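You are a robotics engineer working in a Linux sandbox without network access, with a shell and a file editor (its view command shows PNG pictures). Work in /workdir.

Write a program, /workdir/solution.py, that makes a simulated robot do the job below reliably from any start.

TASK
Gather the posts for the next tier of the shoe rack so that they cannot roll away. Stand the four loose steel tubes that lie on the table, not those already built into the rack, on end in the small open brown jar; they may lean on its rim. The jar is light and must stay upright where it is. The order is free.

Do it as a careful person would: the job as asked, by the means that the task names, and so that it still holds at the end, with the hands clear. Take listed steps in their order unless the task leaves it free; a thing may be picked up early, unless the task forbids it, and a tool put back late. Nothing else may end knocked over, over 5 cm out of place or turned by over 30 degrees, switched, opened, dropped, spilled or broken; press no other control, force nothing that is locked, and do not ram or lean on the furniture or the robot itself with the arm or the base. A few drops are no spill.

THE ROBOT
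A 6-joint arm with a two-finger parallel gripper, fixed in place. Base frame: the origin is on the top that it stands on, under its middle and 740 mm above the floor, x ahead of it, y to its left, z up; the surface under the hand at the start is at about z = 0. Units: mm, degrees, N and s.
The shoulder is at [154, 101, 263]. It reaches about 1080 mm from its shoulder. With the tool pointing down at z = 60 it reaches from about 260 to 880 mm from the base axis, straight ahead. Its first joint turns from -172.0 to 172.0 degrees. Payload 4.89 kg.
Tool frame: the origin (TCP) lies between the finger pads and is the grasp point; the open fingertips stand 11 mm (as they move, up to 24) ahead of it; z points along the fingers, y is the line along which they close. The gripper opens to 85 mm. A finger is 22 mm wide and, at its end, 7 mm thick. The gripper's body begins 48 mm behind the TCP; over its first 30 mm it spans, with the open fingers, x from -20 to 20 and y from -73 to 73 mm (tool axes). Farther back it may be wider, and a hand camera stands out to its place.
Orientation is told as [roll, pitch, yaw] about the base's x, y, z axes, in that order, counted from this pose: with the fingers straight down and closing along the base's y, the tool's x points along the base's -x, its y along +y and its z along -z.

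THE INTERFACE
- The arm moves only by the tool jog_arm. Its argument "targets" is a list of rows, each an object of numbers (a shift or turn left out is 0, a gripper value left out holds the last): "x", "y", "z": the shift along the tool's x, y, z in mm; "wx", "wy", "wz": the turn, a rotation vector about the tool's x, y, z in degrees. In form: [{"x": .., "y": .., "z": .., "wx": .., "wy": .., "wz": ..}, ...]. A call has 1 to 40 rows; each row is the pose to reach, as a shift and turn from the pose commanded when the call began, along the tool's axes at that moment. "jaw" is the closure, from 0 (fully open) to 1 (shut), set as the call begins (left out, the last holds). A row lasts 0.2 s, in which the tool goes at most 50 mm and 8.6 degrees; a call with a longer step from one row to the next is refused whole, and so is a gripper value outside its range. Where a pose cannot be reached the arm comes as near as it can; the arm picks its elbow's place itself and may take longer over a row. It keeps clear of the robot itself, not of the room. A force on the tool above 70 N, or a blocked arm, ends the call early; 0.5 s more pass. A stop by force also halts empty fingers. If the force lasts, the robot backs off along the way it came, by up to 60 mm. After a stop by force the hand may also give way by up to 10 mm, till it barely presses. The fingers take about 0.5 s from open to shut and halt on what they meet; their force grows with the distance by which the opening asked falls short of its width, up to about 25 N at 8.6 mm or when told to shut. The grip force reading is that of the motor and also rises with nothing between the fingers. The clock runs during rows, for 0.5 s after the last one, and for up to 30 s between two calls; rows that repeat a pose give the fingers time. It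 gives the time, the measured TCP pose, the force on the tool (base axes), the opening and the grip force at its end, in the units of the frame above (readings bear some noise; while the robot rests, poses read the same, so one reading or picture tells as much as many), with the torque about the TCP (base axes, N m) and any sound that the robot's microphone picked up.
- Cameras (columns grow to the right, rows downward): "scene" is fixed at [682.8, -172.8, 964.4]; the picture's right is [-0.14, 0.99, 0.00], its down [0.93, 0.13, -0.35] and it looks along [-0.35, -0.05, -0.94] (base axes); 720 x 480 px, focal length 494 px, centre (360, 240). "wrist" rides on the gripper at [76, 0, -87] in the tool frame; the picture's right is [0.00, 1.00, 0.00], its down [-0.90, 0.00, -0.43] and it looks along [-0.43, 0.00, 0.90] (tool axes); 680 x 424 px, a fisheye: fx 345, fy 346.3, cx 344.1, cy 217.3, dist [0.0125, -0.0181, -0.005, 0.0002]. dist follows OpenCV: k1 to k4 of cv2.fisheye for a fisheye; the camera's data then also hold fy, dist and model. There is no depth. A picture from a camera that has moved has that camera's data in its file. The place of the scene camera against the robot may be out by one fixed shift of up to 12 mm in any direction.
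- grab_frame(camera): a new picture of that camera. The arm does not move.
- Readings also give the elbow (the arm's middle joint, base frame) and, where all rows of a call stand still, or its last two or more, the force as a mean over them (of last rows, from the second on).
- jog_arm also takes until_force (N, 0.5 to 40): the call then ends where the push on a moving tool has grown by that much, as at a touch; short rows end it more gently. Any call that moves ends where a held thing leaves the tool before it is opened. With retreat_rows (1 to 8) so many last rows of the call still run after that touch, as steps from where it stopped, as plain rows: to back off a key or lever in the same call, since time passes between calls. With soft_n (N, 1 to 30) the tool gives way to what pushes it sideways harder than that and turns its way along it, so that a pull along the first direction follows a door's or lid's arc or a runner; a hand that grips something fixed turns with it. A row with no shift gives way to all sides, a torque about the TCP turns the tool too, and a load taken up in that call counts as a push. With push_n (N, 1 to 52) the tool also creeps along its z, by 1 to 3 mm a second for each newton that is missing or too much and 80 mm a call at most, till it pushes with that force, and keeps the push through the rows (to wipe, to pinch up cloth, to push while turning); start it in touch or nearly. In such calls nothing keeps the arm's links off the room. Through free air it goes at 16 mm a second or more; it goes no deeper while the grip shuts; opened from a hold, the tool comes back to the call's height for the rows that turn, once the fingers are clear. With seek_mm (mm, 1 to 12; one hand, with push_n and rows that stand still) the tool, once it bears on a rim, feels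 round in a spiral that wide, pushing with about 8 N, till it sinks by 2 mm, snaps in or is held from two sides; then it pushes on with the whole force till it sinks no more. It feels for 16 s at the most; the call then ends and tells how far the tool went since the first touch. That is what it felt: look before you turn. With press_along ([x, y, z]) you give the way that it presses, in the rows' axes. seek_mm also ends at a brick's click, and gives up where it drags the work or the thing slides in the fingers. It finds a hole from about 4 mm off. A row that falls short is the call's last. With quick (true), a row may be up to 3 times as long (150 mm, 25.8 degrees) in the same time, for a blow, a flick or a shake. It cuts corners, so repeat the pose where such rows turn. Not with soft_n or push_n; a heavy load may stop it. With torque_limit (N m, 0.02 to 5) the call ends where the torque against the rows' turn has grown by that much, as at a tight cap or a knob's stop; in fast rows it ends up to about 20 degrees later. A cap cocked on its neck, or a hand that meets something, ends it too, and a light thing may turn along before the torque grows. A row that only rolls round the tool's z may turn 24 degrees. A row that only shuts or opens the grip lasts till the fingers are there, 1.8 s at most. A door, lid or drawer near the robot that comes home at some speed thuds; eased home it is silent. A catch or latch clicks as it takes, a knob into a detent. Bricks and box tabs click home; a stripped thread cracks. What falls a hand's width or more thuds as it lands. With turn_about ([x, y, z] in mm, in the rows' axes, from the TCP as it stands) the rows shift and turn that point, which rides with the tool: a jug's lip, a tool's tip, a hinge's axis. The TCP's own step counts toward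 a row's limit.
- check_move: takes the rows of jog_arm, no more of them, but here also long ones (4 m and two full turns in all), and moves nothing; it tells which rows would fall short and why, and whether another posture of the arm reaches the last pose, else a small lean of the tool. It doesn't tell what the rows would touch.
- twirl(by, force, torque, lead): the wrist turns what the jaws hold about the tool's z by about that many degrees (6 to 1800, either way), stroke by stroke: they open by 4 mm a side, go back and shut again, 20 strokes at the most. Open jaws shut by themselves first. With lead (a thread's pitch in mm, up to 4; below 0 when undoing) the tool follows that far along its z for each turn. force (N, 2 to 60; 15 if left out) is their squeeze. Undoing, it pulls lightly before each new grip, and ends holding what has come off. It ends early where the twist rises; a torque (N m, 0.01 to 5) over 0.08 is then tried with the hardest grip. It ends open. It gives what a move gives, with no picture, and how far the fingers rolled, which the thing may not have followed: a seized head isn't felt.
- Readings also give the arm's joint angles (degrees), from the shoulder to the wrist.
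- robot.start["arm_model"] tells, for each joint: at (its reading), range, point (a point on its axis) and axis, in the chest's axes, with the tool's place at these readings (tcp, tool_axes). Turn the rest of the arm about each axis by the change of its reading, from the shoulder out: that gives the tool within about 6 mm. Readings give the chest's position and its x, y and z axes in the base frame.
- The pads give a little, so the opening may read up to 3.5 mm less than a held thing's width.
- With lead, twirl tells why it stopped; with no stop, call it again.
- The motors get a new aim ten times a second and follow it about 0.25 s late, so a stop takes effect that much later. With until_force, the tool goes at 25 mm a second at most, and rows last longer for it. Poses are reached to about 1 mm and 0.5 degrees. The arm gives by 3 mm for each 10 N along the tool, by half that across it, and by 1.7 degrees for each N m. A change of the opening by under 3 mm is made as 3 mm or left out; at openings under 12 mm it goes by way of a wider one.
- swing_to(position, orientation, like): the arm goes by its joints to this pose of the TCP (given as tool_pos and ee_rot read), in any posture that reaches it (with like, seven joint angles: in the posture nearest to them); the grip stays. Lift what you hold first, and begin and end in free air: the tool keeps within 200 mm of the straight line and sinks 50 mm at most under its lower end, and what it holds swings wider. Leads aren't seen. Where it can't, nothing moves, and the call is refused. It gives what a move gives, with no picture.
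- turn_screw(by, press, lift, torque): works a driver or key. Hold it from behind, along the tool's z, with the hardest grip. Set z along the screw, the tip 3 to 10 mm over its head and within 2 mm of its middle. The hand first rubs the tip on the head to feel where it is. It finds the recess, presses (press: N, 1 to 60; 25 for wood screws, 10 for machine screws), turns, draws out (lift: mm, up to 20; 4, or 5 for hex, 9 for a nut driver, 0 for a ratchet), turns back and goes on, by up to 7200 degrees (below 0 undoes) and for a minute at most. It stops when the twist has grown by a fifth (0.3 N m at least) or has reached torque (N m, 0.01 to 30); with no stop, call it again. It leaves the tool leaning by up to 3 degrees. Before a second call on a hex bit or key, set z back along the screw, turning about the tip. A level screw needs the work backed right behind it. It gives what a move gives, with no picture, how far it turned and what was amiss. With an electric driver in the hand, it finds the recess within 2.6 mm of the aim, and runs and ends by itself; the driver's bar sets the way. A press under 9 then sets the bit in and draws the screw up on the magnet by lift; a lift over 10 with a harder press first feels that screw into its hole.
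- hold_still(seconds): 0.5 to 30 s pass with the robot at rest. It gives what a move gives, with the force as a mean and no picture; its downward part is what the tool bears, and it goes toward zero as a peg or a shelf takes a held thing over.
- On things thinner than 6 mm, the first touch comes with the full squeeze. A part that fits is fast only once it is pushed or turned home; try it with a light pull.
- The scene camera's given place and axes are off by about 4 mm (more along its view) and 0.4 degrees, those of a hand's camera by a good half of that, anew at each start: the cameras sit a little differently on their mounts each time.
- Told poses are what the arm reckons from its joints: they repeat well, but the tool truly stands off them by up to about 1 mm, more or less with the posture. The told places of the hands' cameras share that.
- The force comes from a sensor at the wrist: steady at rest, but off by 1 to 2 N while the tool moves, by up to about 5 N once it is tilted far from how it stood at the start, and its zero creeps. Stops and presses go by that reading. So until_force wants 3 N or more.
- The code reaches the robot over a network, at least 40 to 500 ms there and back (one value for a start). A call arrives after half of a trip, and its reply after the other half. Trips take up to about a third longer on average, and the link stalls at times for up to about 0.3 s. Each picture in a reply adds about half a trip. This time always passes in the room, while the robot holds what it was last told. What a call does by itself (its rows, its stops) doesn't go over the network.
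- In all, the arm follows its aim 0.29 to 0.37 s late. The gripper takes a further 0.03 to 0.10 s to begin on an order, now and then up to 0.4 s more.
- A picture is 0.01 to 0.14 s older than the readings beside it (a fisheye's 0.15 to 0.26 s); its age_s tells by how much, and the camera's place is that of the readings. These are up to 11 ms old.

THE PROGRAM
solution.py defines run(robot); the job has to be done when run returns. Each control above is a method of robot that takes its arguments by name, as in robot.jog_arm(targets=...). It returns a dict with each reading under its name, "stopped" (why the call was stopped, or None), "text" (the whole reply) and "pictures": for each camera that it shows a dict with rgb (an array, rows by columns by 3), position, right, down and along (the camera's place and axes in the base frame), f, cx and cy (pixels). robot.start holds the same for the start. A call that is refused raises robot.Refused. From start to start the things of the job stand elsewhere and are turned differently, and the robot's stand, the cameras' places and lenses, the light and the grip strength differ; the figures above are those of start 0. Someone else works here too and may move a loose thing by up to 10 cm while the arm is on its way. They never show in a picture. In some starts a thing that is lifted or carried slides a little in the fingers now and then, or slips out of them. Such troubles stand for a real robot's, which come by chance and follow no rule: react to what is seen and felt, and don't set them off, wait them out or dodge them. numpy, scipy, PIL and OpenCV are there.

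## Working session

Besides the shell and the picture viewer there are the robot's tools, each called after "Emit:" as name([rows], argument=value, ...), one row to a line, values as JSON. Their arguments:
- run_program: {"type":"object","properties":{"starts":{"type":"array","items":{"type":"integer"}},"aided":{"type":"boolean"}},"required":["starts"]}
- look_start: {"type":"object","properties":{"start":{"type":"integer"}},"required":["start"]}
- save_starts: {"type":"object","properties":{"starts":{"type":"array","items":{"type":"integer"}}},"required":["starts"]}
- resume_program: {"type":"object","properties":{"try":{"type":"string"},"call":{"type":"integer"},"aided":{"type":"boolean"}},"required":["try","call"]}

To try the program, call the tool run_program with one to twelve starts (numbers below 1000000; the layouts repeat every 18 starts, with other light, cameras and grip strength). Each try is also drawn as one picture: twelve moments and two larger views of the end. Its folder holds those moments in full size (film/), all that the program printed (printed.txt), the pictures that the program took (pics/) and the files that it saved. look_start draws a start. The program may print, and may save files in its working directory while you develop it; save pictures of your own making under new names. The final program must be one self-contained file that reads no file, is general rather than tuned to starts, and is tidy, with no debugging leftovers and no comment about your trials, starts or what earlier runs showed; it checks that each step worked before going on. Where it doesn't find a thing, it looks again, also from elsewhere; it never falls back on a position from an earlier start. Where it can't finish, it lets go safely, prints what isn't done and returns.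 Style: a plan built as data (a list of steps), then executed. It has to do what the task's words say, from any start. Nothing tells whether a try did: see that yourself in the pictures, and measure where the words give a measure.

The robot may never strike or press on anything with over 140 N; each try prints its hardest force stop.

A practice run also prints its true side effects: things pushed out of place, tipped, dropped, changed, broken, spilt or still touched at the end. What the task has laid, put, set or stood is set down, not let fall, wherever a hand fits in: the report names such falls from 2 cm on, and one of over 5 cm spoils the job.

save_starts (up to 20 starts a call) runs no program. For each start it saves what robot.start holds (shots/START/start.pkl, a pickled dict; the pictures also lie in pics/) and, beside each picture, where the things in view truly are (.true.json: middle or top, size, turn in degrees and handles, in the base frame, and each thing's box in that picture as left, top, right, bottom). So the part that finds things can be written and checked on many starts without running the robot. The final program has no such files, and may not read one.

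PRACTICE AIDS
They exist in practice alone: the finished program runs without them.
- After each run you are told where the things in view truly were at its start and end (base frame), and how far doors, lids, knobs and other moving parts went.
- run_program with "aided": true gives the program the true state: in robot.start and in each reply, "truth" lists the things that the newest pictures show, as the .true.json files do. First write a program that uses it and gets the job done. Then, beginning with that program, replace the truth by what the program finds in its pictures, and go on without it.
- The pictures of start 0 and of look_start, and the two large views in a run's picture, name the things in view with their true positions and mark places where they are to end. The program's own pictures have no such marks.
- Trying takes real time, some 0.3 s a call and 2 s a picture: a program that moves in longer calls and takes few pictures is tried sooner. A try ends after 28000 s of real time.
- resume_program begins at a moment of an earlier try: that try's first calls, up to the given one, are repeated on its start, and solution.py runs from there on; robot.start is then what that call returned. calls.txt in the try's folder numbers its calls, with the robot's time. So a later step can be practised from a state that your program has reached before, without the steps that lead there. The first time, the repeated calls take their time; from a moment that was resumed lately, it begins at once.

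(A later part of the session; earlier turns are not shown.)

```bash
cd /workdir; sed -n 1,420p solution.py
```

```text
"""Stand the four loose steel tubes on end in the small brown jar.

A tube is pinched near one end by a leaning hand, turned upright, measured in the fingers against
the jar, lowered along the freest line to the jar's floor and leant against the rim beside the others.
Lengths are in mm and angles in degrees; a pose is a pair (TCP position, tool axes as columns).
"""
from collections import namedtuple
from functools import cached_property
from itertools import product

import cv2
import numpy as np
from scipy import ndimage
from scipy.spatial.transform import Rotation

X, Y, Z = np.eye(3)
FINGERS_DOWN = np.diag([-1.0, 1.0, -1.0])

TUBES, TUBE_LENGTH, TUBE_RADIUS = 4, 158.0, 5.0
TUBE_STREAKS = [0, 7, 10, 14, 15], [1.0, 0, -0.4, -0.4, 0]  # how streaky it looks: mm from its axis, weight
GLINT = 0.08  # by which its middle is brighter than its flanks, at the least
JAR_PROFILE = [(28.0, 0.0), (29.3, 4.0), (29.4, 47.0), (21.6, 79.5)]  # radius, height
JAR_RADIUS = 30.0
JAR_FLOOR, JAR_NECK, JAR_RIM = 4.0, 62.0, 80.0  # heights
FLOOR_RADIUS, NECK_RADIUS = 25.0, 19.0  # inside

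FULL_OPENING, PICK_OPENING, RELEASE_OPENING = 85.0, 28.0, 16.0
PAD_HALF_WIDTH, OPEN_TIP, SHUT_TIP = 11.0, 11.0, 24.0
PAD_OUTLINE = [  # edges of an open pad that the wrist camera sees against the room: start, end, outward
    [(11.0, 44.0, 8.4), (11.0, 48.0, 8.4), (0.0, 0.0, 0.8)],
    [(11.0, 49.1, 7.0), (11.0, 49.1, 2.0), (0.0, 0.6, 0.0)],
    [(7.0, 42.5, 11.0), (-7.0, 42.5, 11.0), (0.0, -0.6, 0.0)],
    [(-10.6, 42.5, 7.0), (-10.6, 42.5, -13.0), (0.0, -0.6, 0.0)]]
TALLEST = 280.0  # whatever hides the table is reckoned with up to this height

GRIPS = [(45.0, 40.0), (35.0, 42.0), (45.0, 27.0), (45.0, 52.0), (25.0, 48.0)]  # lean, stub; the best first
TABLE_GAP, HOVER = 0.6, 110.0  # of the fingers over the table: as they pinch, and for the last look
GAUGE_HEIGHT, CLEAR_HEIGHT = 96.0, 178.0  # of a held tube's foot: clear of the jar, clear of standing tubes
REST_SLANT = 11.5  # by which a resting tube leans between the jar's floor and its rim
REST_GAP, FINGER_GAP, RETREAT = 1.5, 2.5, 50.0
SURVEY_HEIGHT, INSPECTION_HEIGHT = 440.0, 340.0  # of the wrist camera
SHOVE = 100.0  # how far someone may move a loose thing
JAR_SHOWN, JAR_STILL_SHOWN = 0.62, 0.52  # the share of its outline by which the jar is found, and found again
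ATTEMPTS = 10

Standing = namedtuple("Standing", "foot top")  # from the middle of the jar's base


class Lying(namedtuple("Lying", "centre direction score")):
    """A tube at table height; its score (0 to 1) tells how plainly it lies on the bare table."""

    def ends(self, inset=0.0):
        return [self.centre + side * (TUBE_LENGTH / 2 - inset) * self.direction for side in (1, -1)]

    def matches(self, other, across=8.0, along=25.0):
        gap = level(self.centre - other.centre)
        return (abs(self.direction @ other.direction) > 0.98 and norm(gap) < along
                and norm(np.cross(gap, self.direction)) < across)


class Setback(Exception):
    """A step did not have the effect that it should have."""


class OutOfReach(Setback):
    """The arm cannot take a pose."""


class Hopeless(Exception):
    """What the job needs is not to be found anywhere within reach."""


# ---------------------------------------------------------------- geometry

def norm(v):
    return np.linalg.norm(v, axis=-1)


def unit(v):
    return v / (norm(v)[..., None] + 1e-12)


def dot(a, b):
    return np.sum(a * b, axis=-1)


def level(v):
    return v * np.array([1.0, 1.0, 0.0])


def heading(degrees):
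    angle = np.radians(degrees)
    return np.stack([np.cos(angle), np.sin(angle), np.zeros_like(angle)], axis=-1)


def turn(axis, degrees):
    """Rotation matrices about one axis."""
    angle = np.radians(np.asarray(degrees, float))[..., None, None]
    cross = np.cross(np.eye(3), axis)
    return np.eye(3) + np.sin(angle) * cross + (1 - np.cos(angle)) * (cross @ cross)


def apply(axes, vector):
    return (axes @ np.asarray(vector)[..., None])[..., 0]


def disc(radius, step):
    """Level points on a grid within a circle about the origin."""
    ticks = np.arange(-(radius // step), radius // step + 1) * step
    points = np.stack(np.meshgrid(ticks, ticks, [0.0]), axis=-1).reshape(-1, 3)
    return points[norm(points) <= radius]


def segment_distance(points, start, end):
    along = end - start
    share = np.clip(dot(points - start, along) / dot(along, along), 0, 1)
    return norm(points - start - share[..., None] * along)


# ---------------------------------------------------------------- seeing

class Picture:
    """A picture with its camera, its tones measured against those of the pale table."""

    def __init__(self, data, shift=np.zeros(3)):
        self.data = data
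        self.axes = np.array([data["right"], data["down"], data["along"]], float)
        self.position = data["position"] + shift @ self.axes
        colour = cv2.GaussianBlur(np.asarray(data["rgb"], np.float32), (0, 0), 0.6)
        grey = colour.mean(axis=2)
        self.colour = colour / np.median(colour[grey >= np.percentile(grey, 55)], axis=0)
        self.light = self.colour.mean(axis=2)
        r, g, b = cv2.split(cv2.GaussianBlur(self.colour, (0, 0), 0.8))
        self.red = (r - g - 0.8 * np.abs(g - b)) / ((r + g + b) / 3 + 0.15)

    @cached_property
    def unlike_jar(self):
        return self.light - 2 * np.clip(self.red, 0, 0.2)

    @cached_property
    def jar(self):
        return find_jar(self)

    @cached_property
    def lying(self):
        return find_lying(self)

    def project(self, points):
        data = self.data
        x, y, z = np.moveaxis((points - self.position) @ self.axes.T, -1, 0)
        if data.get("model") == "fisheye":
            off_axis = np.hypot(x, y) + 1e-9
            angle = np.minimum(np.arctan2(off_axis, z), 1.3)
            scale = angle * np.polyval([*data["dist"][::-1], 1.0], angle * angle) / off_axis
        else:
            scale = 1 / np.maximum(z, 1e-3)
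        return np.stack([data["cx"] + data["f"] * x * scale,
                         data["cy"] + data.get("fy", data["f"]) * y * scale], axis=-1)

    def sample(self, image, points, outside=0.0):
        """The image's values where these points in the room show."""
        return pixels(image, self.project(points), outside)

    def table_grid(self, height, step, reach):
        """A square of points at this height about the place that the camera looks at."""
        along = self.axes[2]
        middle = level(self.position + along * self.position[2] / max(-along[2], 0.8)) + height * Z
        ticks = np.arange(-reach, reach + 1, step)
        return middle + ticks[None, :, None] * X + ticks[:, None, None] * Y

    @cached_property
    def bare(self):
        """1 where the picture shows the bare table, as wide, even, grey areas; thin lines in them are passed over."""
        colour = cv2.GaussianBlur(self.colour, (0, 0), 2.0)
        light = colour.mean(axis=2)
        slope = ndimage.gaussian_gradient_magnitude(np.log(self.light + 0.05), 1.5)
        grain = np.median(slope[light > 0.8])
        even = (light > 0.45) & (np.ptp(colour, axis=2) < 0.1 * light) & (slope < 0.006 + 2.5 * grain)
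        labels, _ = ndimage.label(cv2.erode(even.astype(np.uint8), round_brush(7)))
        wide = np.bincount(labels.ravel()) > 0.06 * labels.size
        table = cv2.dilate((wide[labels] & (labels > 0)).astype(np.uint8), round_brush(29))
        return cv2.erode(table, round_brush(27)).astype(np.float32)


def round_brush(size):
    return cv2.getStructuringElement(cv2.MORPH_ELLIPSE, (size, size))


def pixels(image, places, outside=0.0):
    """Interpolated values of an image at (column, row) places of any shape."""
    flat = places.reshape(-1, 2).astype(np.float32)
    padded = np.pad(flat, ((0, -len(flat) % 1024), (0, 0))).reshape(-1, 1024, 2)
    values = cv2.remap(image, padded, None, cv2.INTER_LINEAR, borderValue=outside)
    return values.ravel()[:len(flat)].reshape(places.shape[:-1])


def camera_error(pictures, pose):
    """How far the wrist camera truly sits from its told place (its own axes), judged by the open fingertips.

    The last picture is taken at the pose; the others lend the pads a pale background."""
    light = np.log(np.max([picture.light for picture in pictures], axis=0) + 0.1)
    edges = np.array([PAD_OUTLINE, np.multiply(PAD_OUTLINE, [1, -1, 1])]).reshape(-1, 3, 3)
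    position, axes = pose
    points = position + np.linspace(edges[:, 0], edges[:, 1], 8).reshape(-1, 3) @ axes.T
    outward = np.tile(edges[:, 2], (8, 1)) @ axes.T
    error, picture = np.zeros(3), pictures[-1]
    for step in (0.7, 0.12):
        ticks = np.arange(-12, 13) * step
        errors = error + np.stack(np.meshgrid(ticks, ticks, 1.7 * ticks), axis=-1).reshape(-1, 1, 3)
        beside, pad = (picture.sample(light, points + sign * outward - errors @ picture.axes) for sign in (1, -1))
        contrast = (beside - pad).mean(axis=1)
        error = errors[np.argmax(contrast), 0]
    return error if contrast.max() > 0.3 else np.zeros(3)


def jar_outline(picture, base):
    """Points on the jar that form its outline in this picture, and the outline's normals there."""
    points = np.concatenate([base + radius * heading(np.arange(0, 360, 6.0)) + height * Z
                             for radius, height in JAR_PROFILE])
    places = picture.project(points)
    ring = cv2.convexHull(places.astype(np.float32), returnPoints=False)[:, 0]
    ring = np.append(ring, ring[0])
    run = np.append(0, np.cumsum(norm(np.diff(places[ring], axis=0))))
    even = np.linspace(0, run[-1], 72, endpoint=False)
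    outline = np.stack([np.interp(even, run, points[ring, i]) for i in range(3)], axis=-1)
    places = picture.project(outline)
    normals = unit(np.roll(places, -1, axis=0) - np.roll(places, 1, axis=0))[:, ::-1] * [1, -1]
    return outline, normals * np.sign(dot(normals, places - places.mean(axis=0)).sum())


def fit_jar(pictures, base, radius):
    """The middle of the upright jar's base near a guess, and the share of its outline that shows."""
    for reach, step, depth in ((radius, 2.0, 2.0), (3.0, 0.3, 1.2)):
        shifts = disc(reach, step)
        contrasts = []
        for picture in pictures:
            outline, normals = jar_outline(picture, base)
            places = picture.project(outline + shifts[:, None])
            contrasts.append(pixels(picture.unlike_jar, places + depth * normals, np.nan)
                             - pixels(picture.unlike_jar, places - depth * normals, np.nan))
        contrasts = np.concatenate(contrasts, axis=1)
        best = np.argmax(np.nansum(np.minimum(contrasts, 0.6), axis=1))
        base = base + shifts[best]
    return base, np.sum(contrasts[best] > 0.1) / max(np.isfinite(contrasts[best]).sum(), 36)


def find_jar(picture):
    """The middle of the jar's base, or None if the picture shows no upright brown jar."""
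    grid = picture.table_grid(45.0, 3.0, 750)
    brown = (picture.red > 0.06) & (picture.red < 0.3) & (picture.light < 0.55)
    share = ndimage.uniform_filter(picture.sample(brown.astype(np.float32), grid), 19)
    peaks = np.argwhere((share > 0.25) & (share == ndimage.maximum_filter(share, 25)))
    found = []
    for row, column in sorted(peaks, key=lambda peak: -share[tuple(peak)])[:6]:
        base, shown = fit_jar([picture], level(grid[row, column]), 24.0)
        outline, _ = jar_outline(picture, base)
        body = picture.sample(picture.red, 0.85 * outline + 0.15 * outline.mean(axis=0))
        if shown > JAR_SHOWN and 0.045 < np.median(body) < 0.25:
            found.append((shown, base))
    return max(found, key=lambda entry: entry[0])[1] if found else None


def glint(image, step):
    """By how much each pixel lies on a level bright line between two darker ones, a tube's width apart."""
    smooth = cv2.GaussianBlur(image, (0, 0), sigmaX=3.5 / step, sigmaY=1.0 / step)
    near, far = round(4 / step), round(6 / step)
    flanks = [np.minimum(np.roll(smooth, side * near, axis=0), np.roll(smooth, side * far, axis=0))
              for side in (1, -1)]
    return np.nan_to_num(smooth - np.maximum(*flanks))


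class Strip:
    """The table about a supposed lying tube, seen from straight above with the tube running from left to right."""

    STEP = 0.5
    ALONG, ACROSS = np.arange(-125, 125.1, STEP), np.arange(-26, 26.1, STEP)
    INNER, ON_TUBE = np.abs(ALONG) < TUBE_LENGTH / 2 - 12, np.abs(ACROSS) < TUBE_RADIUS

    def __init__(self, picture, centre, direction):
        self.picture, self.centre, self.direction = picture, level(centre) + TUBE_RADIUS * Z, direction
        self.side = np.cross(Z, direction)
        points = self.centre + self.ALONG[:, None] * direction + self.ACROSS[:, None, None] * self.side
        self.light = picture.sample(picture.light, points, np.nan)
        smooth = cv2.GaussianBlur(np.log(self.light + 0.1), (0, 0), sigmaX=1.0 / self.STEP, sigmaY=0.5 / self.STEP)
        self.streaks, self.steps = np.nan_to_num(np.abs(np.gradient(smooth, self.STEP)))
        self.glint = glint(self.light, self.STEP)

    def aligned(self, widths=(12.0, 4.0, 2.0)):
        """The strip moved sideways and turned so that the tube runs along its middle."""
        if not widths:
            return self
        ridge = ndimage.correlate1d(np.sqrt(self.streaks), np.interp(np.abs(self.ACROSS), *TUBE_STREAKS), axis=0)
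        ridge += 6 * np.clip(self.glint, 0, 0.3)
        width = widths[0]
        offsets, slopes = np.meshgrid(np.arange(-width, width + 0.1, self.STEP), np.linspace(-1, 1, 17) * width / 130)
        rows = (offsets.reshape(-1, 1) + slopes.reshape(-1, 1) * self.ALONG[self.INNER] - self.ACROSS[0]) / self.STEP
        best = np.argmax(ridge[np.rint(rows).astype(int), np.flatnonzero(self.INNER)].mean(axis=1))
        centre, direction = self.centre + offsets.flat[best] * self.side, self.direction + slopes.flat[best] * self.side
        return Strip(self.picture, centre, unit(direction)).aligned(widths[1:])

    def shine(self):
        """0 to 1 all along the strip: how clearly a bright line runs down its middle."""
        return np.clip(self.glint[np.abs(self.ACROSS) < 3].max(axis=0) / GLINT, 0, 1)

    def tube(self, along, trust=1.0):
        beside = self.light[np.abs(np.abs(self.ACROSS) - 14) < 5][:, self.INNER]
        score = trust * np.mean((beside > 0.4) & (beside < 1.4))
        return Lying(self.centre + along * self.direction, self.direction, score)

    def tube_by_length(self):
        """For a distant view: the tube, if a streaky line, or at least a bright one, of just its length shows."""
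        streaks, middle = self.streaks[self.ON_TUBE].mean(axis=0), len(self.ALONG) // 2
        readings = [(streaks, 0.5, 1.0), (streaks, 0.35, 1.0), (streaks, 0.25, 1.0), (self.shine(), 0.5, 0.5)]
        for profile, share, trust in readings:
            strength = np.median(profile[self.INNER])
            runs, _ = ndimage.label(ndimage.binary_closing(profile > share * strength, np.ones(round(6 / self.STEP))))
            run = self.ALONG[runs == runs[middle]]
            if strength > 0.02 and runs[middle] and -6 < np.ptp(run) - TUBE_LENGTH < 14:
                return self.tube(run.mean(), trust)
        return None

    def tube_by_ends(self):
        """For a close view: the tube, if a bright line shows with a crosswise edge at each of its ends."""
        steps = self.steps[self.ON_TUBE].mean(axis=0)
        edges = steps / (steps + 3 * np.median(steps[self.INNER]) + 0.003)
        half, slack = round(TUBE_LENGTH / 2 / self.STEP), round(4 / self.STEP)
        middles = np.arange(half + slack, len(self.ALONG) - half - slack)
        ends = (ndimage.maximum_filter1d(edges, slack + 1) + 0.2 * edges)[np.array([middles - half, middles + half])]
        shine = ndimage.uniform_filter1d(self.shine(), 2 * half)[middles]
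        best = np.argmax(ends.sum(axis=0) + ends.min(axis=0) + 3 * shine)
        return self.tube(self.ALONG[middles[best]]) if ends[:, best].min() > 0.4 and shine[best] > 0.55 else None


def find_lying(picture):
    """The tubes that lie at table height in this picture."""
    step = 2.0
    grid = picture.table_grid(1.6 * TUBE_RADIUS, step, int(np.clip(0.7 * picture.position[2] + 100, 300, 600)))
    flat = picture.sample(picture.light, grid, np.nan)
    size, middle = flat.shape[::-1], (flat.shape[0] - 1) / 2
    length, beyond = round(TUBE_LENGTH / step), round(16 / step)
    kernel = np.r_[np.full(beyond, -0.3 / beyond), np.full(length, 1 / length), np.full(beyond, -0.3 / beyond)]
    guesses = []
    for angle in range(0, 180, 3):
        spin = cv2.getRotationMatrix2D((middle, middle), angle, 1.0)
        turned = cv2.warpAffine(flat, spin, size, borderValue=np.nan)
        score = cv2.filter2D(np.clip(glint(turned, step) / GLINT, 0, 1), -1, kernel[None])
        for row, column in np.argwhere((score > 0.55) & (score == cv2.dilate(score, np.ones((7, 41))))):
            offset = turn(Z, angle) @ [column - middle, row - middle, 0] * step
            guesses.append((score[row, column], grid.mean(axis=(0, 1)) + offset, heading(float(angle))))
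    tried, tubes = [], []
    for score, centre, direction in sorted(guesses, key=lambda guess: -guess[0]):
        guess = Lying(centre, direction, score)
        if len(tried) < 30 and not any(guess.matches(other) for other in tried + tubes):
            tried.append(guess)
            tube = Strip(picture, centre, direction).aligned().tube_by_length()
            if tube and not any(tube.matches(other) for other in tubes):
                tubes.append(tube)
    return tubes


def agreed_jar(pictures):
    """The place of the jar on which at least two pictures agree, or None."""
    seen = [picture for picture in pictures if picture.jar is not None]
    groups = [[other for other in seen if norm(other.jar - picture.jar) < 20] for picture in seen]
    group = max(groups, key=len, default=[])
    return fit_jar(group, np.median([picture.jar for picture in group], axis=0), 8.0)[0] if len(group) > 1 else None


def agreed_lying(pictures):
    """The lying tubes on which at least two pictures agree, the surest first; raised things fail this by parallax."""
    groups = []
    for tube in (tube for picture in pictures for tube in picture.lying):
        group = next((group for group in groups if tube.matches(group[0])), None)
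        if group:
            group.append(tube._replace(direction=tube.direction * np.sign(tube.direction @ group[0].direction)))
        else:
            groups.append([tube])
    groups.sort(key=lambda group: -sum(tube.score for tube in group))
    medians = [[np.median(values, axis=0) for values in zip(*group)] for group in groups if len(group) > 1]
    tubes = []
    for centre, direction, score in medians:
        tube = Lying(centre, unit(direction), score)
        if not any(tube.matches(other, 1.8 * TUBE_RADIUS) for other in tubes):
            tubes.append(tube)
    return tubes


def support(pictures, tube):
    """0 to 1: how clearly the pictures taken nearest to it show a bright line where this tube would lie."""
    strips = [Strip(picture, tube.centre, tube.direction)
              for picture in sorted(pictures, key=lambda picture: norm(picture.position - tube.centre))]
    shines = [strip.shine()[Strip.INNER].mean() for strip in strips if np.mean(strip.light > 0) > 0.9]
    return np.median(shines[:5]) if shines else 0.0


# ---------------------------------------------------------------- the arm's shape

ARM_AXIS = np.array([60.0, 0.0, 263.0])
UPPER_ARM, FOREARM, WRIST_SIDE, WRIST_AHEAD, HAND = 425.0, 392.0, 134.0, 100.0, 242.0
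JOINT_LOW, JOINT_HIGH = np.array([[-165, -70, 10, -60, 25, -172], [165, 105, 158, 265, 155, 172]])
PLINTH = np.array([[-130.0, -212.0, 0.0], [165.0, 135.0, 100.0]])  # two corners of the robot's own stand
POST, POST_RADIUS = np.array([-80.0, -165.0, 0.0]), 42.0  # on that stand
CAMERA_PLACE, CAMERA_TILT = np.array([76.0, 0.0, -86.0]), 25.5


def joints_for(position, axes):
    """The joint angles for poses, with the elbow up; NaN where they are out of reach."""
    wrist = position - HAND * axes[..., 2] - ARM_AXIS
    with np.errstate(invalid="ignore"):
        pan = np.degrees(np.arctan2(wrist[..., 1], wrist[..., 0]) - np.arcsin(WRIST_SIDE / norm(level(wrist))))
        axes = turn(Z, -pan) @ axes
        side = np.degrees(np.arccos(axes[..., 1, 2]))
        pitch = np.degrees(np.arctan2(-axes[..., 0, 2], -axes[..., 2, 2]))
        rolled = FINGERS_DOWN @ turn(X, side - 90) @ turn(Y, -pitch) @ axes
        roll = np.degrees(np.arctan2(rolled[..., 1, 0], rolled[..., 0, 0]))
        span = apply(turn(Z, -pan), wrist) - WRIST_AHEAD * turn(Y, pitch)[..., 0]
        ahead, up = span[..., 0], span[..., 2]
        bend = np.arccos((ahead ** 2 + up ** 2 - UPPER_ARM ** 2 - FOREARM ** 2) / (2 * UPPER_ARM * FOREARM))
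    lift = np.degrees(np.arctan2(ahead, up) - np.arctan2(FOREARM * np.sin(bend), UPPER_ARM + FOREARM * np.cos(bend)))
    bend = np.degrees(bend)
```

```bash
cd /workdir; sed -n 420,790p solution.py
```

```text
    bend = np.degrees(bend)
    return np.stack([pan, lift, bend, lift + bend - pitch, side, roll], axis=-1)


def leeway(joints):
    """How far the joint that is nearest to one of its ends is from it."""
    return np.nan_to_num(np.minimum(joints - JOINT_LOW, JOINT_HIGH - joints)).min(axis=-1)


def links(joints):
    """The elbow, the forearm's end, the wrist, the way across the arm's plane and the tool axes."""
    pan, lift, bend, nod, side, roll = np.moveaxis(joints, -1, 0)
    plane = turn(Z, pan)
    elbow = ARM_AXIS + UPPER_ARM * (plane @ turn(Y, lift))[..., 2]
    end = elbow + FOREARM * (plane @ turn(Y, lift + bend))[..., 2]
    pitched = plane @ turn(Y, lift + bend - nod)
    wrist = end + WRIST_SIDE * plane[..., 1] + WRIST_AHEAD * pitched[..., 0]
    return elbow, end, wrist, plane[..., 1], pitched @ turn(X, 90 - side) @ FINGERS_DOWN @ turn(Z, roll)


def hand_balls(opening, grip=None):
    """Balls (x, y, z, radius) that fill the hand and the tube in its grip, in tool axes."""
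    half, tip = opening / 2, np.interp(opening, [10, 30, 60, FULL_OPENING], [SHUT_TIP, 23.3, 19, OPEN_TIP])
    side = [(x, half + 3.7, tip - back, 3.7) for x in (-7.5, 0, 7.5) for back in (3.5, 10, 17, 24)]
    side += [(x, y, z, 16) for x in (-7, 7) for y, z in np.linspace((half + 13, tip - 51), (56, -68), 3)]
    side += [(0, half + 5, tip - 36, 12), (0, 36, -82, 25), (-40, 12, -97, 18), (-40, 12, -112, 18)]
    balls = side + [(x, -y, z, radius) for x, y, z, radius in side]
    balls += [(0, 0, -70, 24), (83, 0, -101, 22), (55, 0, -105, 20)] + [(0, 0, z, 39) for z in (-120, -155, -190)]
    if grip:
        balls += [(*grip.at(along), 7) for along in np.linspace(grip.reach - TUBE_LENGTH + 5, grip.reach - 5, 12)]
    return np.array(balls, float)


def placed(pose, balls):
    """The middles of the balls in the room, for each pose."""
    position, axes = pose
    return position[..., None, :] + balls[:, :3] @ np.swapaxes(axes, -1, -2)


class Grip(namedtuple("Grip", "pinch lean swerve reach")):
    """A tube in the fingers: where it is pinched (tool axes), its angles from the tool's x towards z
    and towards y, and its length from the pinch to its foot."""

    @classmethod
    def planned(cls, lean, stub):
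        """The grip that fingers get whose lower corner is just off the table."""
        corner = np.array([-PAD_HALF_WIDTH, 0.0, SHUT_TIP])
        return cls(corner - (TUBE_RADIUS - TABLE_GAP) * turn(Y, -lean)[:, 2], lean, 0.0, TUBE_LENGTH - stub)

    @property
    def axes(self):
        """Footward, sideways and away from the hand, as columns in tool axes."""
        return turn(Y, -self.lean) @ turn(Z, self.swerve)

    @property
    def foot(self):
        return self.at(self.reach)

    def at(self, along):
        return self.pinch + np.asarray(along)[..., None] * self.axes[..., 0]

    def pose(self, foot, footward, facing):
        """The pose that puts the tube's foot there, the hand coming at the tube along `facing`."""
        footward, facing = np.broadcast_arrays(footward, facing)
        across = unit(np.cross(facing, footward))
        axes = np.stack([footward, across, np.cross(footward, across)], axis=-1) @ self.axes.T
        return foot - apply(axes, self.foot), axes


def viewing_pose(eye, target, upward):
    """The pose that puts the wrist camera at `eye` and aims it at the target, `upward` being the picture's top."""
    along, upward = np.broadcast_arrays(unit(target - eye), upward)
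    right = unit(np.cross(along, upward))
    axes = np.stack([np.cross(right, along), right, along], axis=-1) @ turn(Y, CAMERA_TILT)
    return eye - apply(axes, CAMERA_PLACE), axes


def straight(start, goal, step):
    """Poses along a straight line, without its start."""
    spin = Rotation.from_matrix(start[1].T @ goal[1]).as_rotvec()
    count = int(max(norm(goal[0] - start[0]) / step, np.degrees(norm(spin)) / min(step / 3, 7))) + 1
    shares = np.linspace(0, 1, count + 1)[1:, None]
    return start[0] + shares * (goal[0] - start[0]), start[1] @ Rotation.from_rotvec(shares * spin).as_matrix()


def swing(start, goal, step):
    """Poses along an even turn of all joints, without its start; None if an end is out of reach."""
    first, last = joints_for(*start), joints_for(*goal)
    if np.isnan(first + last).any():
        return None
    *_, wrist, _, axes = links(np.linspace(first, last, 200))
    positions = wrist + HAND * axes[..., 2]
    turns = np.degrees(Rotation.from_matrix(axes[:-1].transpose(0, 2, 1) @ axes[1:]).magnitude())
    rows = np.cumsum(np.maximum(norm(np.diff(positions, axis=0)) / step, turns / (step / 6)))
    shares = np.interp(np.linspace(0, rows[-1], int(rows[-1]) + 2)[1:], np.append(0, rows), np.linspace(0, 1, 200))
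    *_, wrist, _, axes = links(first + shares[:, None] * (last - first))
    return wrist + HAND * axes[..., 2], axes


def chain(*paths):
    return tuple(np.concatenate(parts) for parts in zip(*paths))


def shifted(pose, shift):
    return pose[0] + shift, pose[1]


# ---------------------------------------------------------------- planning

BARRED = 200.0  # the cost from which a pose is not to be taken


class Room:
    """What the arm has to keep off: itself, its stand, the table, whatever hides that, and the jar with its tubes."""

    CORNER, CELL = np.array([-500.0, -1000.0, 10.0]), np.array([10.0, 10.0, 20.0])
    SHAPE = (165, 201, 19)

    def __init__(self):
        self.jar, self.standing, self.lying = None, [], []
        self.distance = None  # from each cell to the nearest that may be filled
        self.failed = []  # poses in which a step has failed

    def carve(self, pictures):
        """Space counts as free where a picture shows the bare table behind it."""
        cells = self.CORNER + self.CELL * np.moveaxis(np.indices(self.SHAPE), 0, -1)
        filled = cells[..., 2] < TALLEST
        if self.jar is not None:
            filled &= norm(level(cells - self.jar)) > 48
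        for tube in self.lying:
            filled[..., 0] &= segment_distance(cells[..., 0, :], *tube.ends(inset=15)) > 25
        for picture in pictures:
            filled[filled] = picture.sample(picture.bare, cells[filled]) < 0.9
        self.distance = ndimage.distance_transform_edt(~np.logical_and.accumulate(filled, axis=2), self.CELL)

    def jar_gap(self, centres, radii):
        """The least gap between these balls and the jar or a tube in it."""
        if self.jar is None:
            return np.full(centres.shape[:-2], np.inf)
        centres = centres - self.jar
        gaps = np.hypot(np.maximum(norm(level(centres)) - JAR_RADIUS, 0), np.maximum(centres[..., 2] - JAR_RIM, 0))
        for tube in self.standing:
            gaps = np.minimum(gaps, segment_distance(centres, *tube) - TUBE_RADIUS)
        return (gaps - radii).min(axis=-1)

    def cost(self, pose, balls, margin=12.0):
        """How ill these poses suit. Space that may be filled weighs the more the lower it lies."""
        joints = joints_for(*pose)
        elbow, end, wrist, across, _ = (part[..., None, :] for part in links(np.nan_to_num(joints)))
        hand, radii, side = placed(pose, balls), balls[:, 3], WRIST_SIDE * across
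        limbs = [(level(ARM_AXIS), ARM_AXIS, 98), (ARM_AXIS + side, elbow + side, 76), (elbow, end, 43)]
        own = np.min([segment_distance(hand, *ends) - width - radii for *ends, width in limbs], axis=(0, -1))
        arm = np.concatenate([wrist, end + side, elbow + side, *np.linspace(end, elbow, 6)], axis=-2)
        centres, radii = np.concatenate([hand, arm], axis=-2), np.append(radii, [62] * arm.shape[-2])
        stand = np.minimum(norm(centres - np.clip(centres, *PLINTH)) - 10, norm(level(centres) - POST) - POST_RADIUS)
        bottoms = centres[..., 2] - radii
        barred = (leeway(joints) <= 0) | (own < 5) | np.any((stand - radii < 5) | (bottoms < -4), axis=-1)
        cells = np.moveaxis((centres - self.CORNER) / self.CELL, -1, 0)
        overlap = np.maximum(radii + 15 - ndimage.map_coordinates(self.distance, cells, order=1, mode="nearest"), 0)
        overlap = np.minimum(overlap ** 2 / 10, 2 * overlap) * np.minimum(radii / 15, 1) ** 2
        unsure = np.sum(overlap * np.exp(-np.maximum(bottoms, 0) / 55), axis=-1)
        near_jar = 20 * np.maximum(margin - self.jar_gap(centres, radii), 0)
        return BARRED * (5 * barred + 0.5 * np.tanh(2 * unsure / BARRED)) + near_jar

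    def retry_cost(self, pose, balls):
        """How much these poses resemble those in which a step has failed."""
        distances = [norm(placed(pose, balls) - placed(other, balls)).mean(axis=-1) for other in self.failed]
        return np.minimum(sum(20 * np.exp(-distance / 40) for distance in distances), BARRED / 4)

    def neighbour_cost(self, pose, balls, tube):
        """How far the hand, pinching this tube, would come in the way of the other lying ones."""
        gaps = [np.min(segment_distance(placed(pose, balls), *other.ends()) - balls[:, 3]) - TUBE_RADIUS
                for other in self.lying if other is not tube]
        return min(sum(6 * max(2 - gap, 0) for gap in gaps), 0.45 * BARRED)

    def within_shove(self, path, balls):
        """Whether the path leads through space into which the jar and its tubes could be moved."""
        if self.jar is None:
            return False
        centres, top = placed(path, balls) - self.jar, TUBE_LENGTH + JAR_FLOOR if self.standing else JAR_RIM
        radii = balls[:, 3]
        return np.any((norm(level(centres)) - radii < SHOVE + JAR_RADIUS) & (centres[..., 2] - radii < top + 5))

    def route(self, start, goal, balls, step):
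        """Up, across and down again, no higher than needed, and further out from the base if the arm needs that."""
        options = []
        for outward, height in product((0, 120, 240), range(100, 521, 35)):
            first, last = (shifted(pose, max(height - pose[0][2], 0) * Z + outward * unit(level(pose[0])))
                           for pose in (start, goal))
            across = swing(first, last, step)
            if across is None:
                continue
            path = chain(straight(start, first, step), across, straight(last, goal, step))
            costs = self.cost(path, balls, margin=-10)
            barred = costs > BARRED
            cost = self.cost(across, balls, margin=30).max() + 2 * self.within_shove(across, balls) + height / 2000
            detour = 20 + costs[~barred].max(initial=0) if outward else 0
            options.append((cost + detour + BARRED * barred.sum(), path))
        if not options:
            raise OutOfReach("the arm finds no way there")
        return min(options, key=lambda option: option[0])[1]


class Pick(namedtuple("Pick", "cost grip pose hover")):
    """A way to pinch a lying tube, with the pose for the last look before it."""

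    def following(self, before, after):
        """The same pinch on a tube that turns out to lie a little differently."""
        spin = turn(Z, np.degrees(np.arcsin(np.cross(before.direction, after.direction)[2])))
        return self._replace(pose=(after.centre + spin @ (self.pose[0] - before.centre), spin @ self.pose[1]))


def plan_pick(room, tube):
    """The best way to pinch a lying tube: which end, how far from it, and the hand's lean."""
    options, balls = [], hand_balls(PICK_OPENING)
    for rank, (lean, stub) in enumerate(GRIPS):
        grip = Grip.planned(lean, stub)
        for footward in (tube.direction, -tube.direction):
            pinch = level(tube.centre) + TUBE_RADIUS * Z + (stub - TUBE_LENGTH / 2) * footward
            for skew in (0, 5, -5, 10, -10):
                along = turn(Z, skew) @ footward
                pose = grip.pose(pinch + grip.reach * along, along, -Z)
                hover = shifted(pose, HOVER * Z - 30 * along)
                descent = straight(shifted(pose, 2.5 * HOVER * Z), pose, HOVER / 2.5)
                cost = max(room.cost(descent, balls).max(), room.cost(hover, hand_balls(FULL_OPENING)))
                cost += room.neighbour_cost(pose, balls, tube) + room.retry_cost(pose, balls)
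                options.append(Pick(cost + 1.5 * rank + (skew != 0) * BARRED / 2 + abs(skew), grip, pose, hover))
    return min(options, key=lambda option: option.cost)


class Line(namedtuple("Line", "foot rim")):
    """Lines into the jar, by where they meet its floor and its mouth (from the middle of its base)."""

    def at(self, height):
        return self.foot + (self.rim - self.foot) * (height - JAR_FLOOR) / (JAR_RIM - JAR_FLOOR)

    def towards(self, other, share):
        return Line(self.foot + share * (other.foot - self.foot), self.rim + share * (other.rim - self.rim))

    def pick(self, index):
        return Line(self.foot[index], self.rim[index])

    def pose(self, jar, grip, facing, height):
        return grip.pose(jar + self.at(height), unit(self.foot - self.rim), facing)

    def gap(self, standing):
        """The room that a tube on each line has to the jar's wall and to the standing tubes."""
        neck = np.maximum(norm(level(self.rim)), norm(level(self.at(JAR_NECK))))
        gaps = np.minimum(NECK_RADIUS - neck, FLOOR_RADIUS - norm(level(self.foot))) - TUBE_RADIUS
        for foot, top in standing:
            apart = segment_distance(np.zeros(3), self.at(foot[2]) - foot, self.at(top[2]) - top + 1e-6)
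            gaps = np.minimum(gaps, apart * unit(top - foot)[2] - 2 * TUBE_RADIUS)
        return gaps


def gauge_pose(room, grip, entry, facing):
    """The pose in front of the jar from which the camera sees the tube's foot against it."""
    position, axes = grip.pose(room.jar + 18 * Z, unit(entry.foot - entry.rim), facing)
    sight = apply(axes, grip.foot - CAMERA_PLACE)
    return position + sight * (GAUGE_HEIGHT - 18) / sight[..., 2:], axes


def waiting_pose(room, grip, entry, facing):
    """The pose further off in which the camera sees the jar, and the tube clears it, even if it has been moved."""
    stooping = grip._replace(lean=max(grip.lean, 45.0))
    return stooping.pose(room.jar - 135 * facing + CLEAR_HEIGHT * Z, unit(entry.foot - entry.rim), facing)


def facing_costs(room, grip, entry, facings):
    """How ill each way of facing the jar suits the arm, from gauging a tube to setting it down."""
    poses = [gauge_pose(room, grip, entry, facings), waiting_pose(room, grip, entry, facings)]
    poses += [entry.pose(room.jar, grip, facings, height) for height in (CLEAR_HEIGHT, JAR_RIM, JAR_FLOOR)]
    poses.append(shifted(poses[-1], -RETREAT * poses[-1][1][..., 2]))
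    balls = hand_balls(RELEASE_OPENING)
    costs = [room.cost(pose, balls, margin=-10) + room.retry_cost(pose, balls)
             + 2 * np.clip(15 - leeway(joints_for(*pose)), 0, 15) for pose in poses]
    twist = np.abs(np.nan_to_num(joints_for(*poses[-2]))[:, 4:] - [90, 0])
    return np.max(costs, axis=0) + twist @ [0.02, 0.002]


def plan_insertion(room, grip):
    """(entry, rest, facing): the freest line into the jar, the line beside the other tubes on which
    this one is left, all leaning the same way, and the way that the hand faces meanwhile."""
    facings = heading(np.arange(0, 360, 10.0))
    if room.standing:
        lean = unit(level(sum(top - foot for foot, top in room.standing)))
    else:
        costs = facing_costs(room, grip, Line(JAR_FLOOR * Z, JAR_RIM * Z), facings)
        lean = facings[np.argmin(ndimage.gaussian_filter1d(np.minimum(costs, BARRED), 3.5, mode="wrap"))]
    rims, feet = disc(NECK_RADIUS - TUBE_RADIUS, 1.0), disc(FLOOR_RADIUS - TUBE_RADIUS, 1.5)
    lines = Line(*np.broadcast_arrays(feet + JAR_FLOOR * Z, rims[:, None] + JAR_RIM * Z))
    gaps = lines.gap(room.standing)
    askew = norm(level(lines.rim - lines.foot) - REST_SLANT * lean)
    best = np.unravel_index(np.argmax(gaps - 0.1 * askew), gaps.shape)
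    entry, snug = lines.pick(best), min(REST_GAP, gaps[best])
    passing = np.min([entry.towards(lines, share).gap(room.standing) for share in (0.3, 0.55, 0.8)], axis=0)
    costs = np.where((gaps >= snug) & (passing >= snug - 0.7), 0.6 * askew - lines.rim @ lean, np.inf)
    rows = np.argsort(costs.min(axis=1))[:80]
    chosen = rows[:, None], costs[rows].argmin(axis=1)[:, None]
    rests = lines.pick(chosen)
    stages = [(rests, RELEASE_OPENING), (entry.towards(rests, 0.5), 10), (entry, 10)]
    crowding = 0
    for line, opening in stages:
        balls = hand_balls(opening)
        centres = placed(line.pose(room.jar, grip, facings, JAR_FLOOR), balls)
        crowding = np.maximum(crowding, FINGER_GAP - room.jar_gap(centres, balls[:, 3]))
    costs = costs[chosen] + 3 * crowding + facing_costs(room, grip, entry, facings) - 2 * facings @ lean
    row, column = np.unravel_index(np.argmin(costs), costs.shape)
    if costs[row, column] > BARRED:
        raise Setback("the hand has no room over the jar")
    return entry, rests.pick((row, 0)), facings[column]


def measure_grip(picture, pose, grip):
    """The grip as the picture shows it, by the tube's foot against the jar and its stub against the room;
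    None if the foot does not show."""
    position, axes = pose

    def tone(image, grips, along, places):
        """The image at places (footward, sideways, away from the hand) about a point of each tube."""
        points = grips.at(along)[..., None, :] + places @ np.swapaxes(grips.axes, -1, -2)
        return picture.sample(image, position + points @ axes.T, np.nan)

    def end_step(image, grips, along, depth):
        arc = TUBE_RADIUS * heading(np.linspace(-45, 45, 7)) @ np.array([-Z, Y, X])
        return np.nan_to_num(tone(image, grips, along, arc - depth * X) - tone(image, grips, along, arc + depth * X))

    for _ in range(2):
        grips = grip._replace(swerve=np.arange(-4, 4.01, 0.05))
        flank = -np.arange(5, 25.0, 2)[:, None] * X
        flanks = sum(sign * tone(picture.unlike_jar, grips, grip.reach, flank + side * (TUBE_RADIUS - sign * 0.8) * Y)
                     for side in (1, -1) for sign in (1, -1))
        grip = grip._replace(swerve=grips.swerve[np.argmax(np.nan_to_num(flanks).mean(axis=-1))])
        leans, slides = np.meshgrid(grip.lean + np.arange(-15, 15.1, 0.15), np.arange(-15, 25.1, 0.5))
        grips = grip._replace(lean=leans, reach=grip.reach + slides)
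        foot = end_step(picture.unlike_jar, grips, grips.reach, 1.2).mean(axis=-1)
        stub = end_step(np.log(picture.light + 0.1), grips, grips.reach - TUBE_LENGTH, 0.7).clip(0, 0.3).mean(axis=-1)
        best = np.unravel_index(np.argmax(foot / (foot.max() + 1e-6) + 2 * stub - np.abs(slides) / 60), foot.shape)
        grip = grip._replace(lean=leans[best], reach=grips.reach[best])
    return grip if foot[best] > 0.12 else None


def find_standing(pictures, jar):
    """The tubes that stand in the jar: their tops show as black discs, and their sides lead to their feet."""
    ticks = np.arange(-80, 80.1, 1.0)
    places = np.stack(np.meshgrid(ticks, ticks, np.arange(140, 170.1, 1.5), indexing="ij"), axis=-1)
    spots = []
    for picture in pictures:
        size = TUBE_RADIUS * picture.data["f"] / norm(picture.position - jar - TUBE_LENGTH * Z)
        dark = np.clip(1 - picture.light / 0.4, 0, 1)
        spots.append(cv2.GaussianBlur(dark, (0, 0), 0.35 * size) - 0.8 * cv2.GaussianBlur(dark, (0, 0), 0.9 * size))

    def spot(points):
        return np.mean([picture.sample(image, jar + points) for picture, image in zip(pictures, spots)], axis=0)

    scores, tops, nudges = spot(places), [], (np.indices((9, 9, 9)).reshape(3, -1).T - 4) / 4
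    while scores.max() > 0.28 and len(tops) < TUBES:
        near = places[np.unravel_index(np.argmax(scores), scores.shape)] + nudges
        tops.append(near[np.argmax(spot(near))] + 1.2 * Z)
        scores[norm(level(places - tops[-1])) < 1.7 * TUBE_RADIUS] = 0
    feet = disc(FLOOR_RADIUS - TUBE_RADIUS + 2, 0.7) + JAR_FLOOR * Z
    sides = [side_scores(pictures, jar, feet, top) for top in tops]
    tubes = [Standing(feet[np.argmax(score)], top) for score, top in zip(sides, tops)]
    for index in 2 * list(range(len(tubes))):
        lines = Line(feet, feet + (tops[index] - feet) * (JAR_RIM - JAR_FLOOR) / (tops[index][2] - JAR_FLOOR))
        clash = np.maximum(-1.5 - lines.gap(tubes[:index] + tubes[index + 1:]), 0)
        tubes[index] = Standing(feet[np.argmax(sides[index] - 0.03 * clash)], tops[index])
    return tubes


def side_scores(pictures, jar, feet, top):
```

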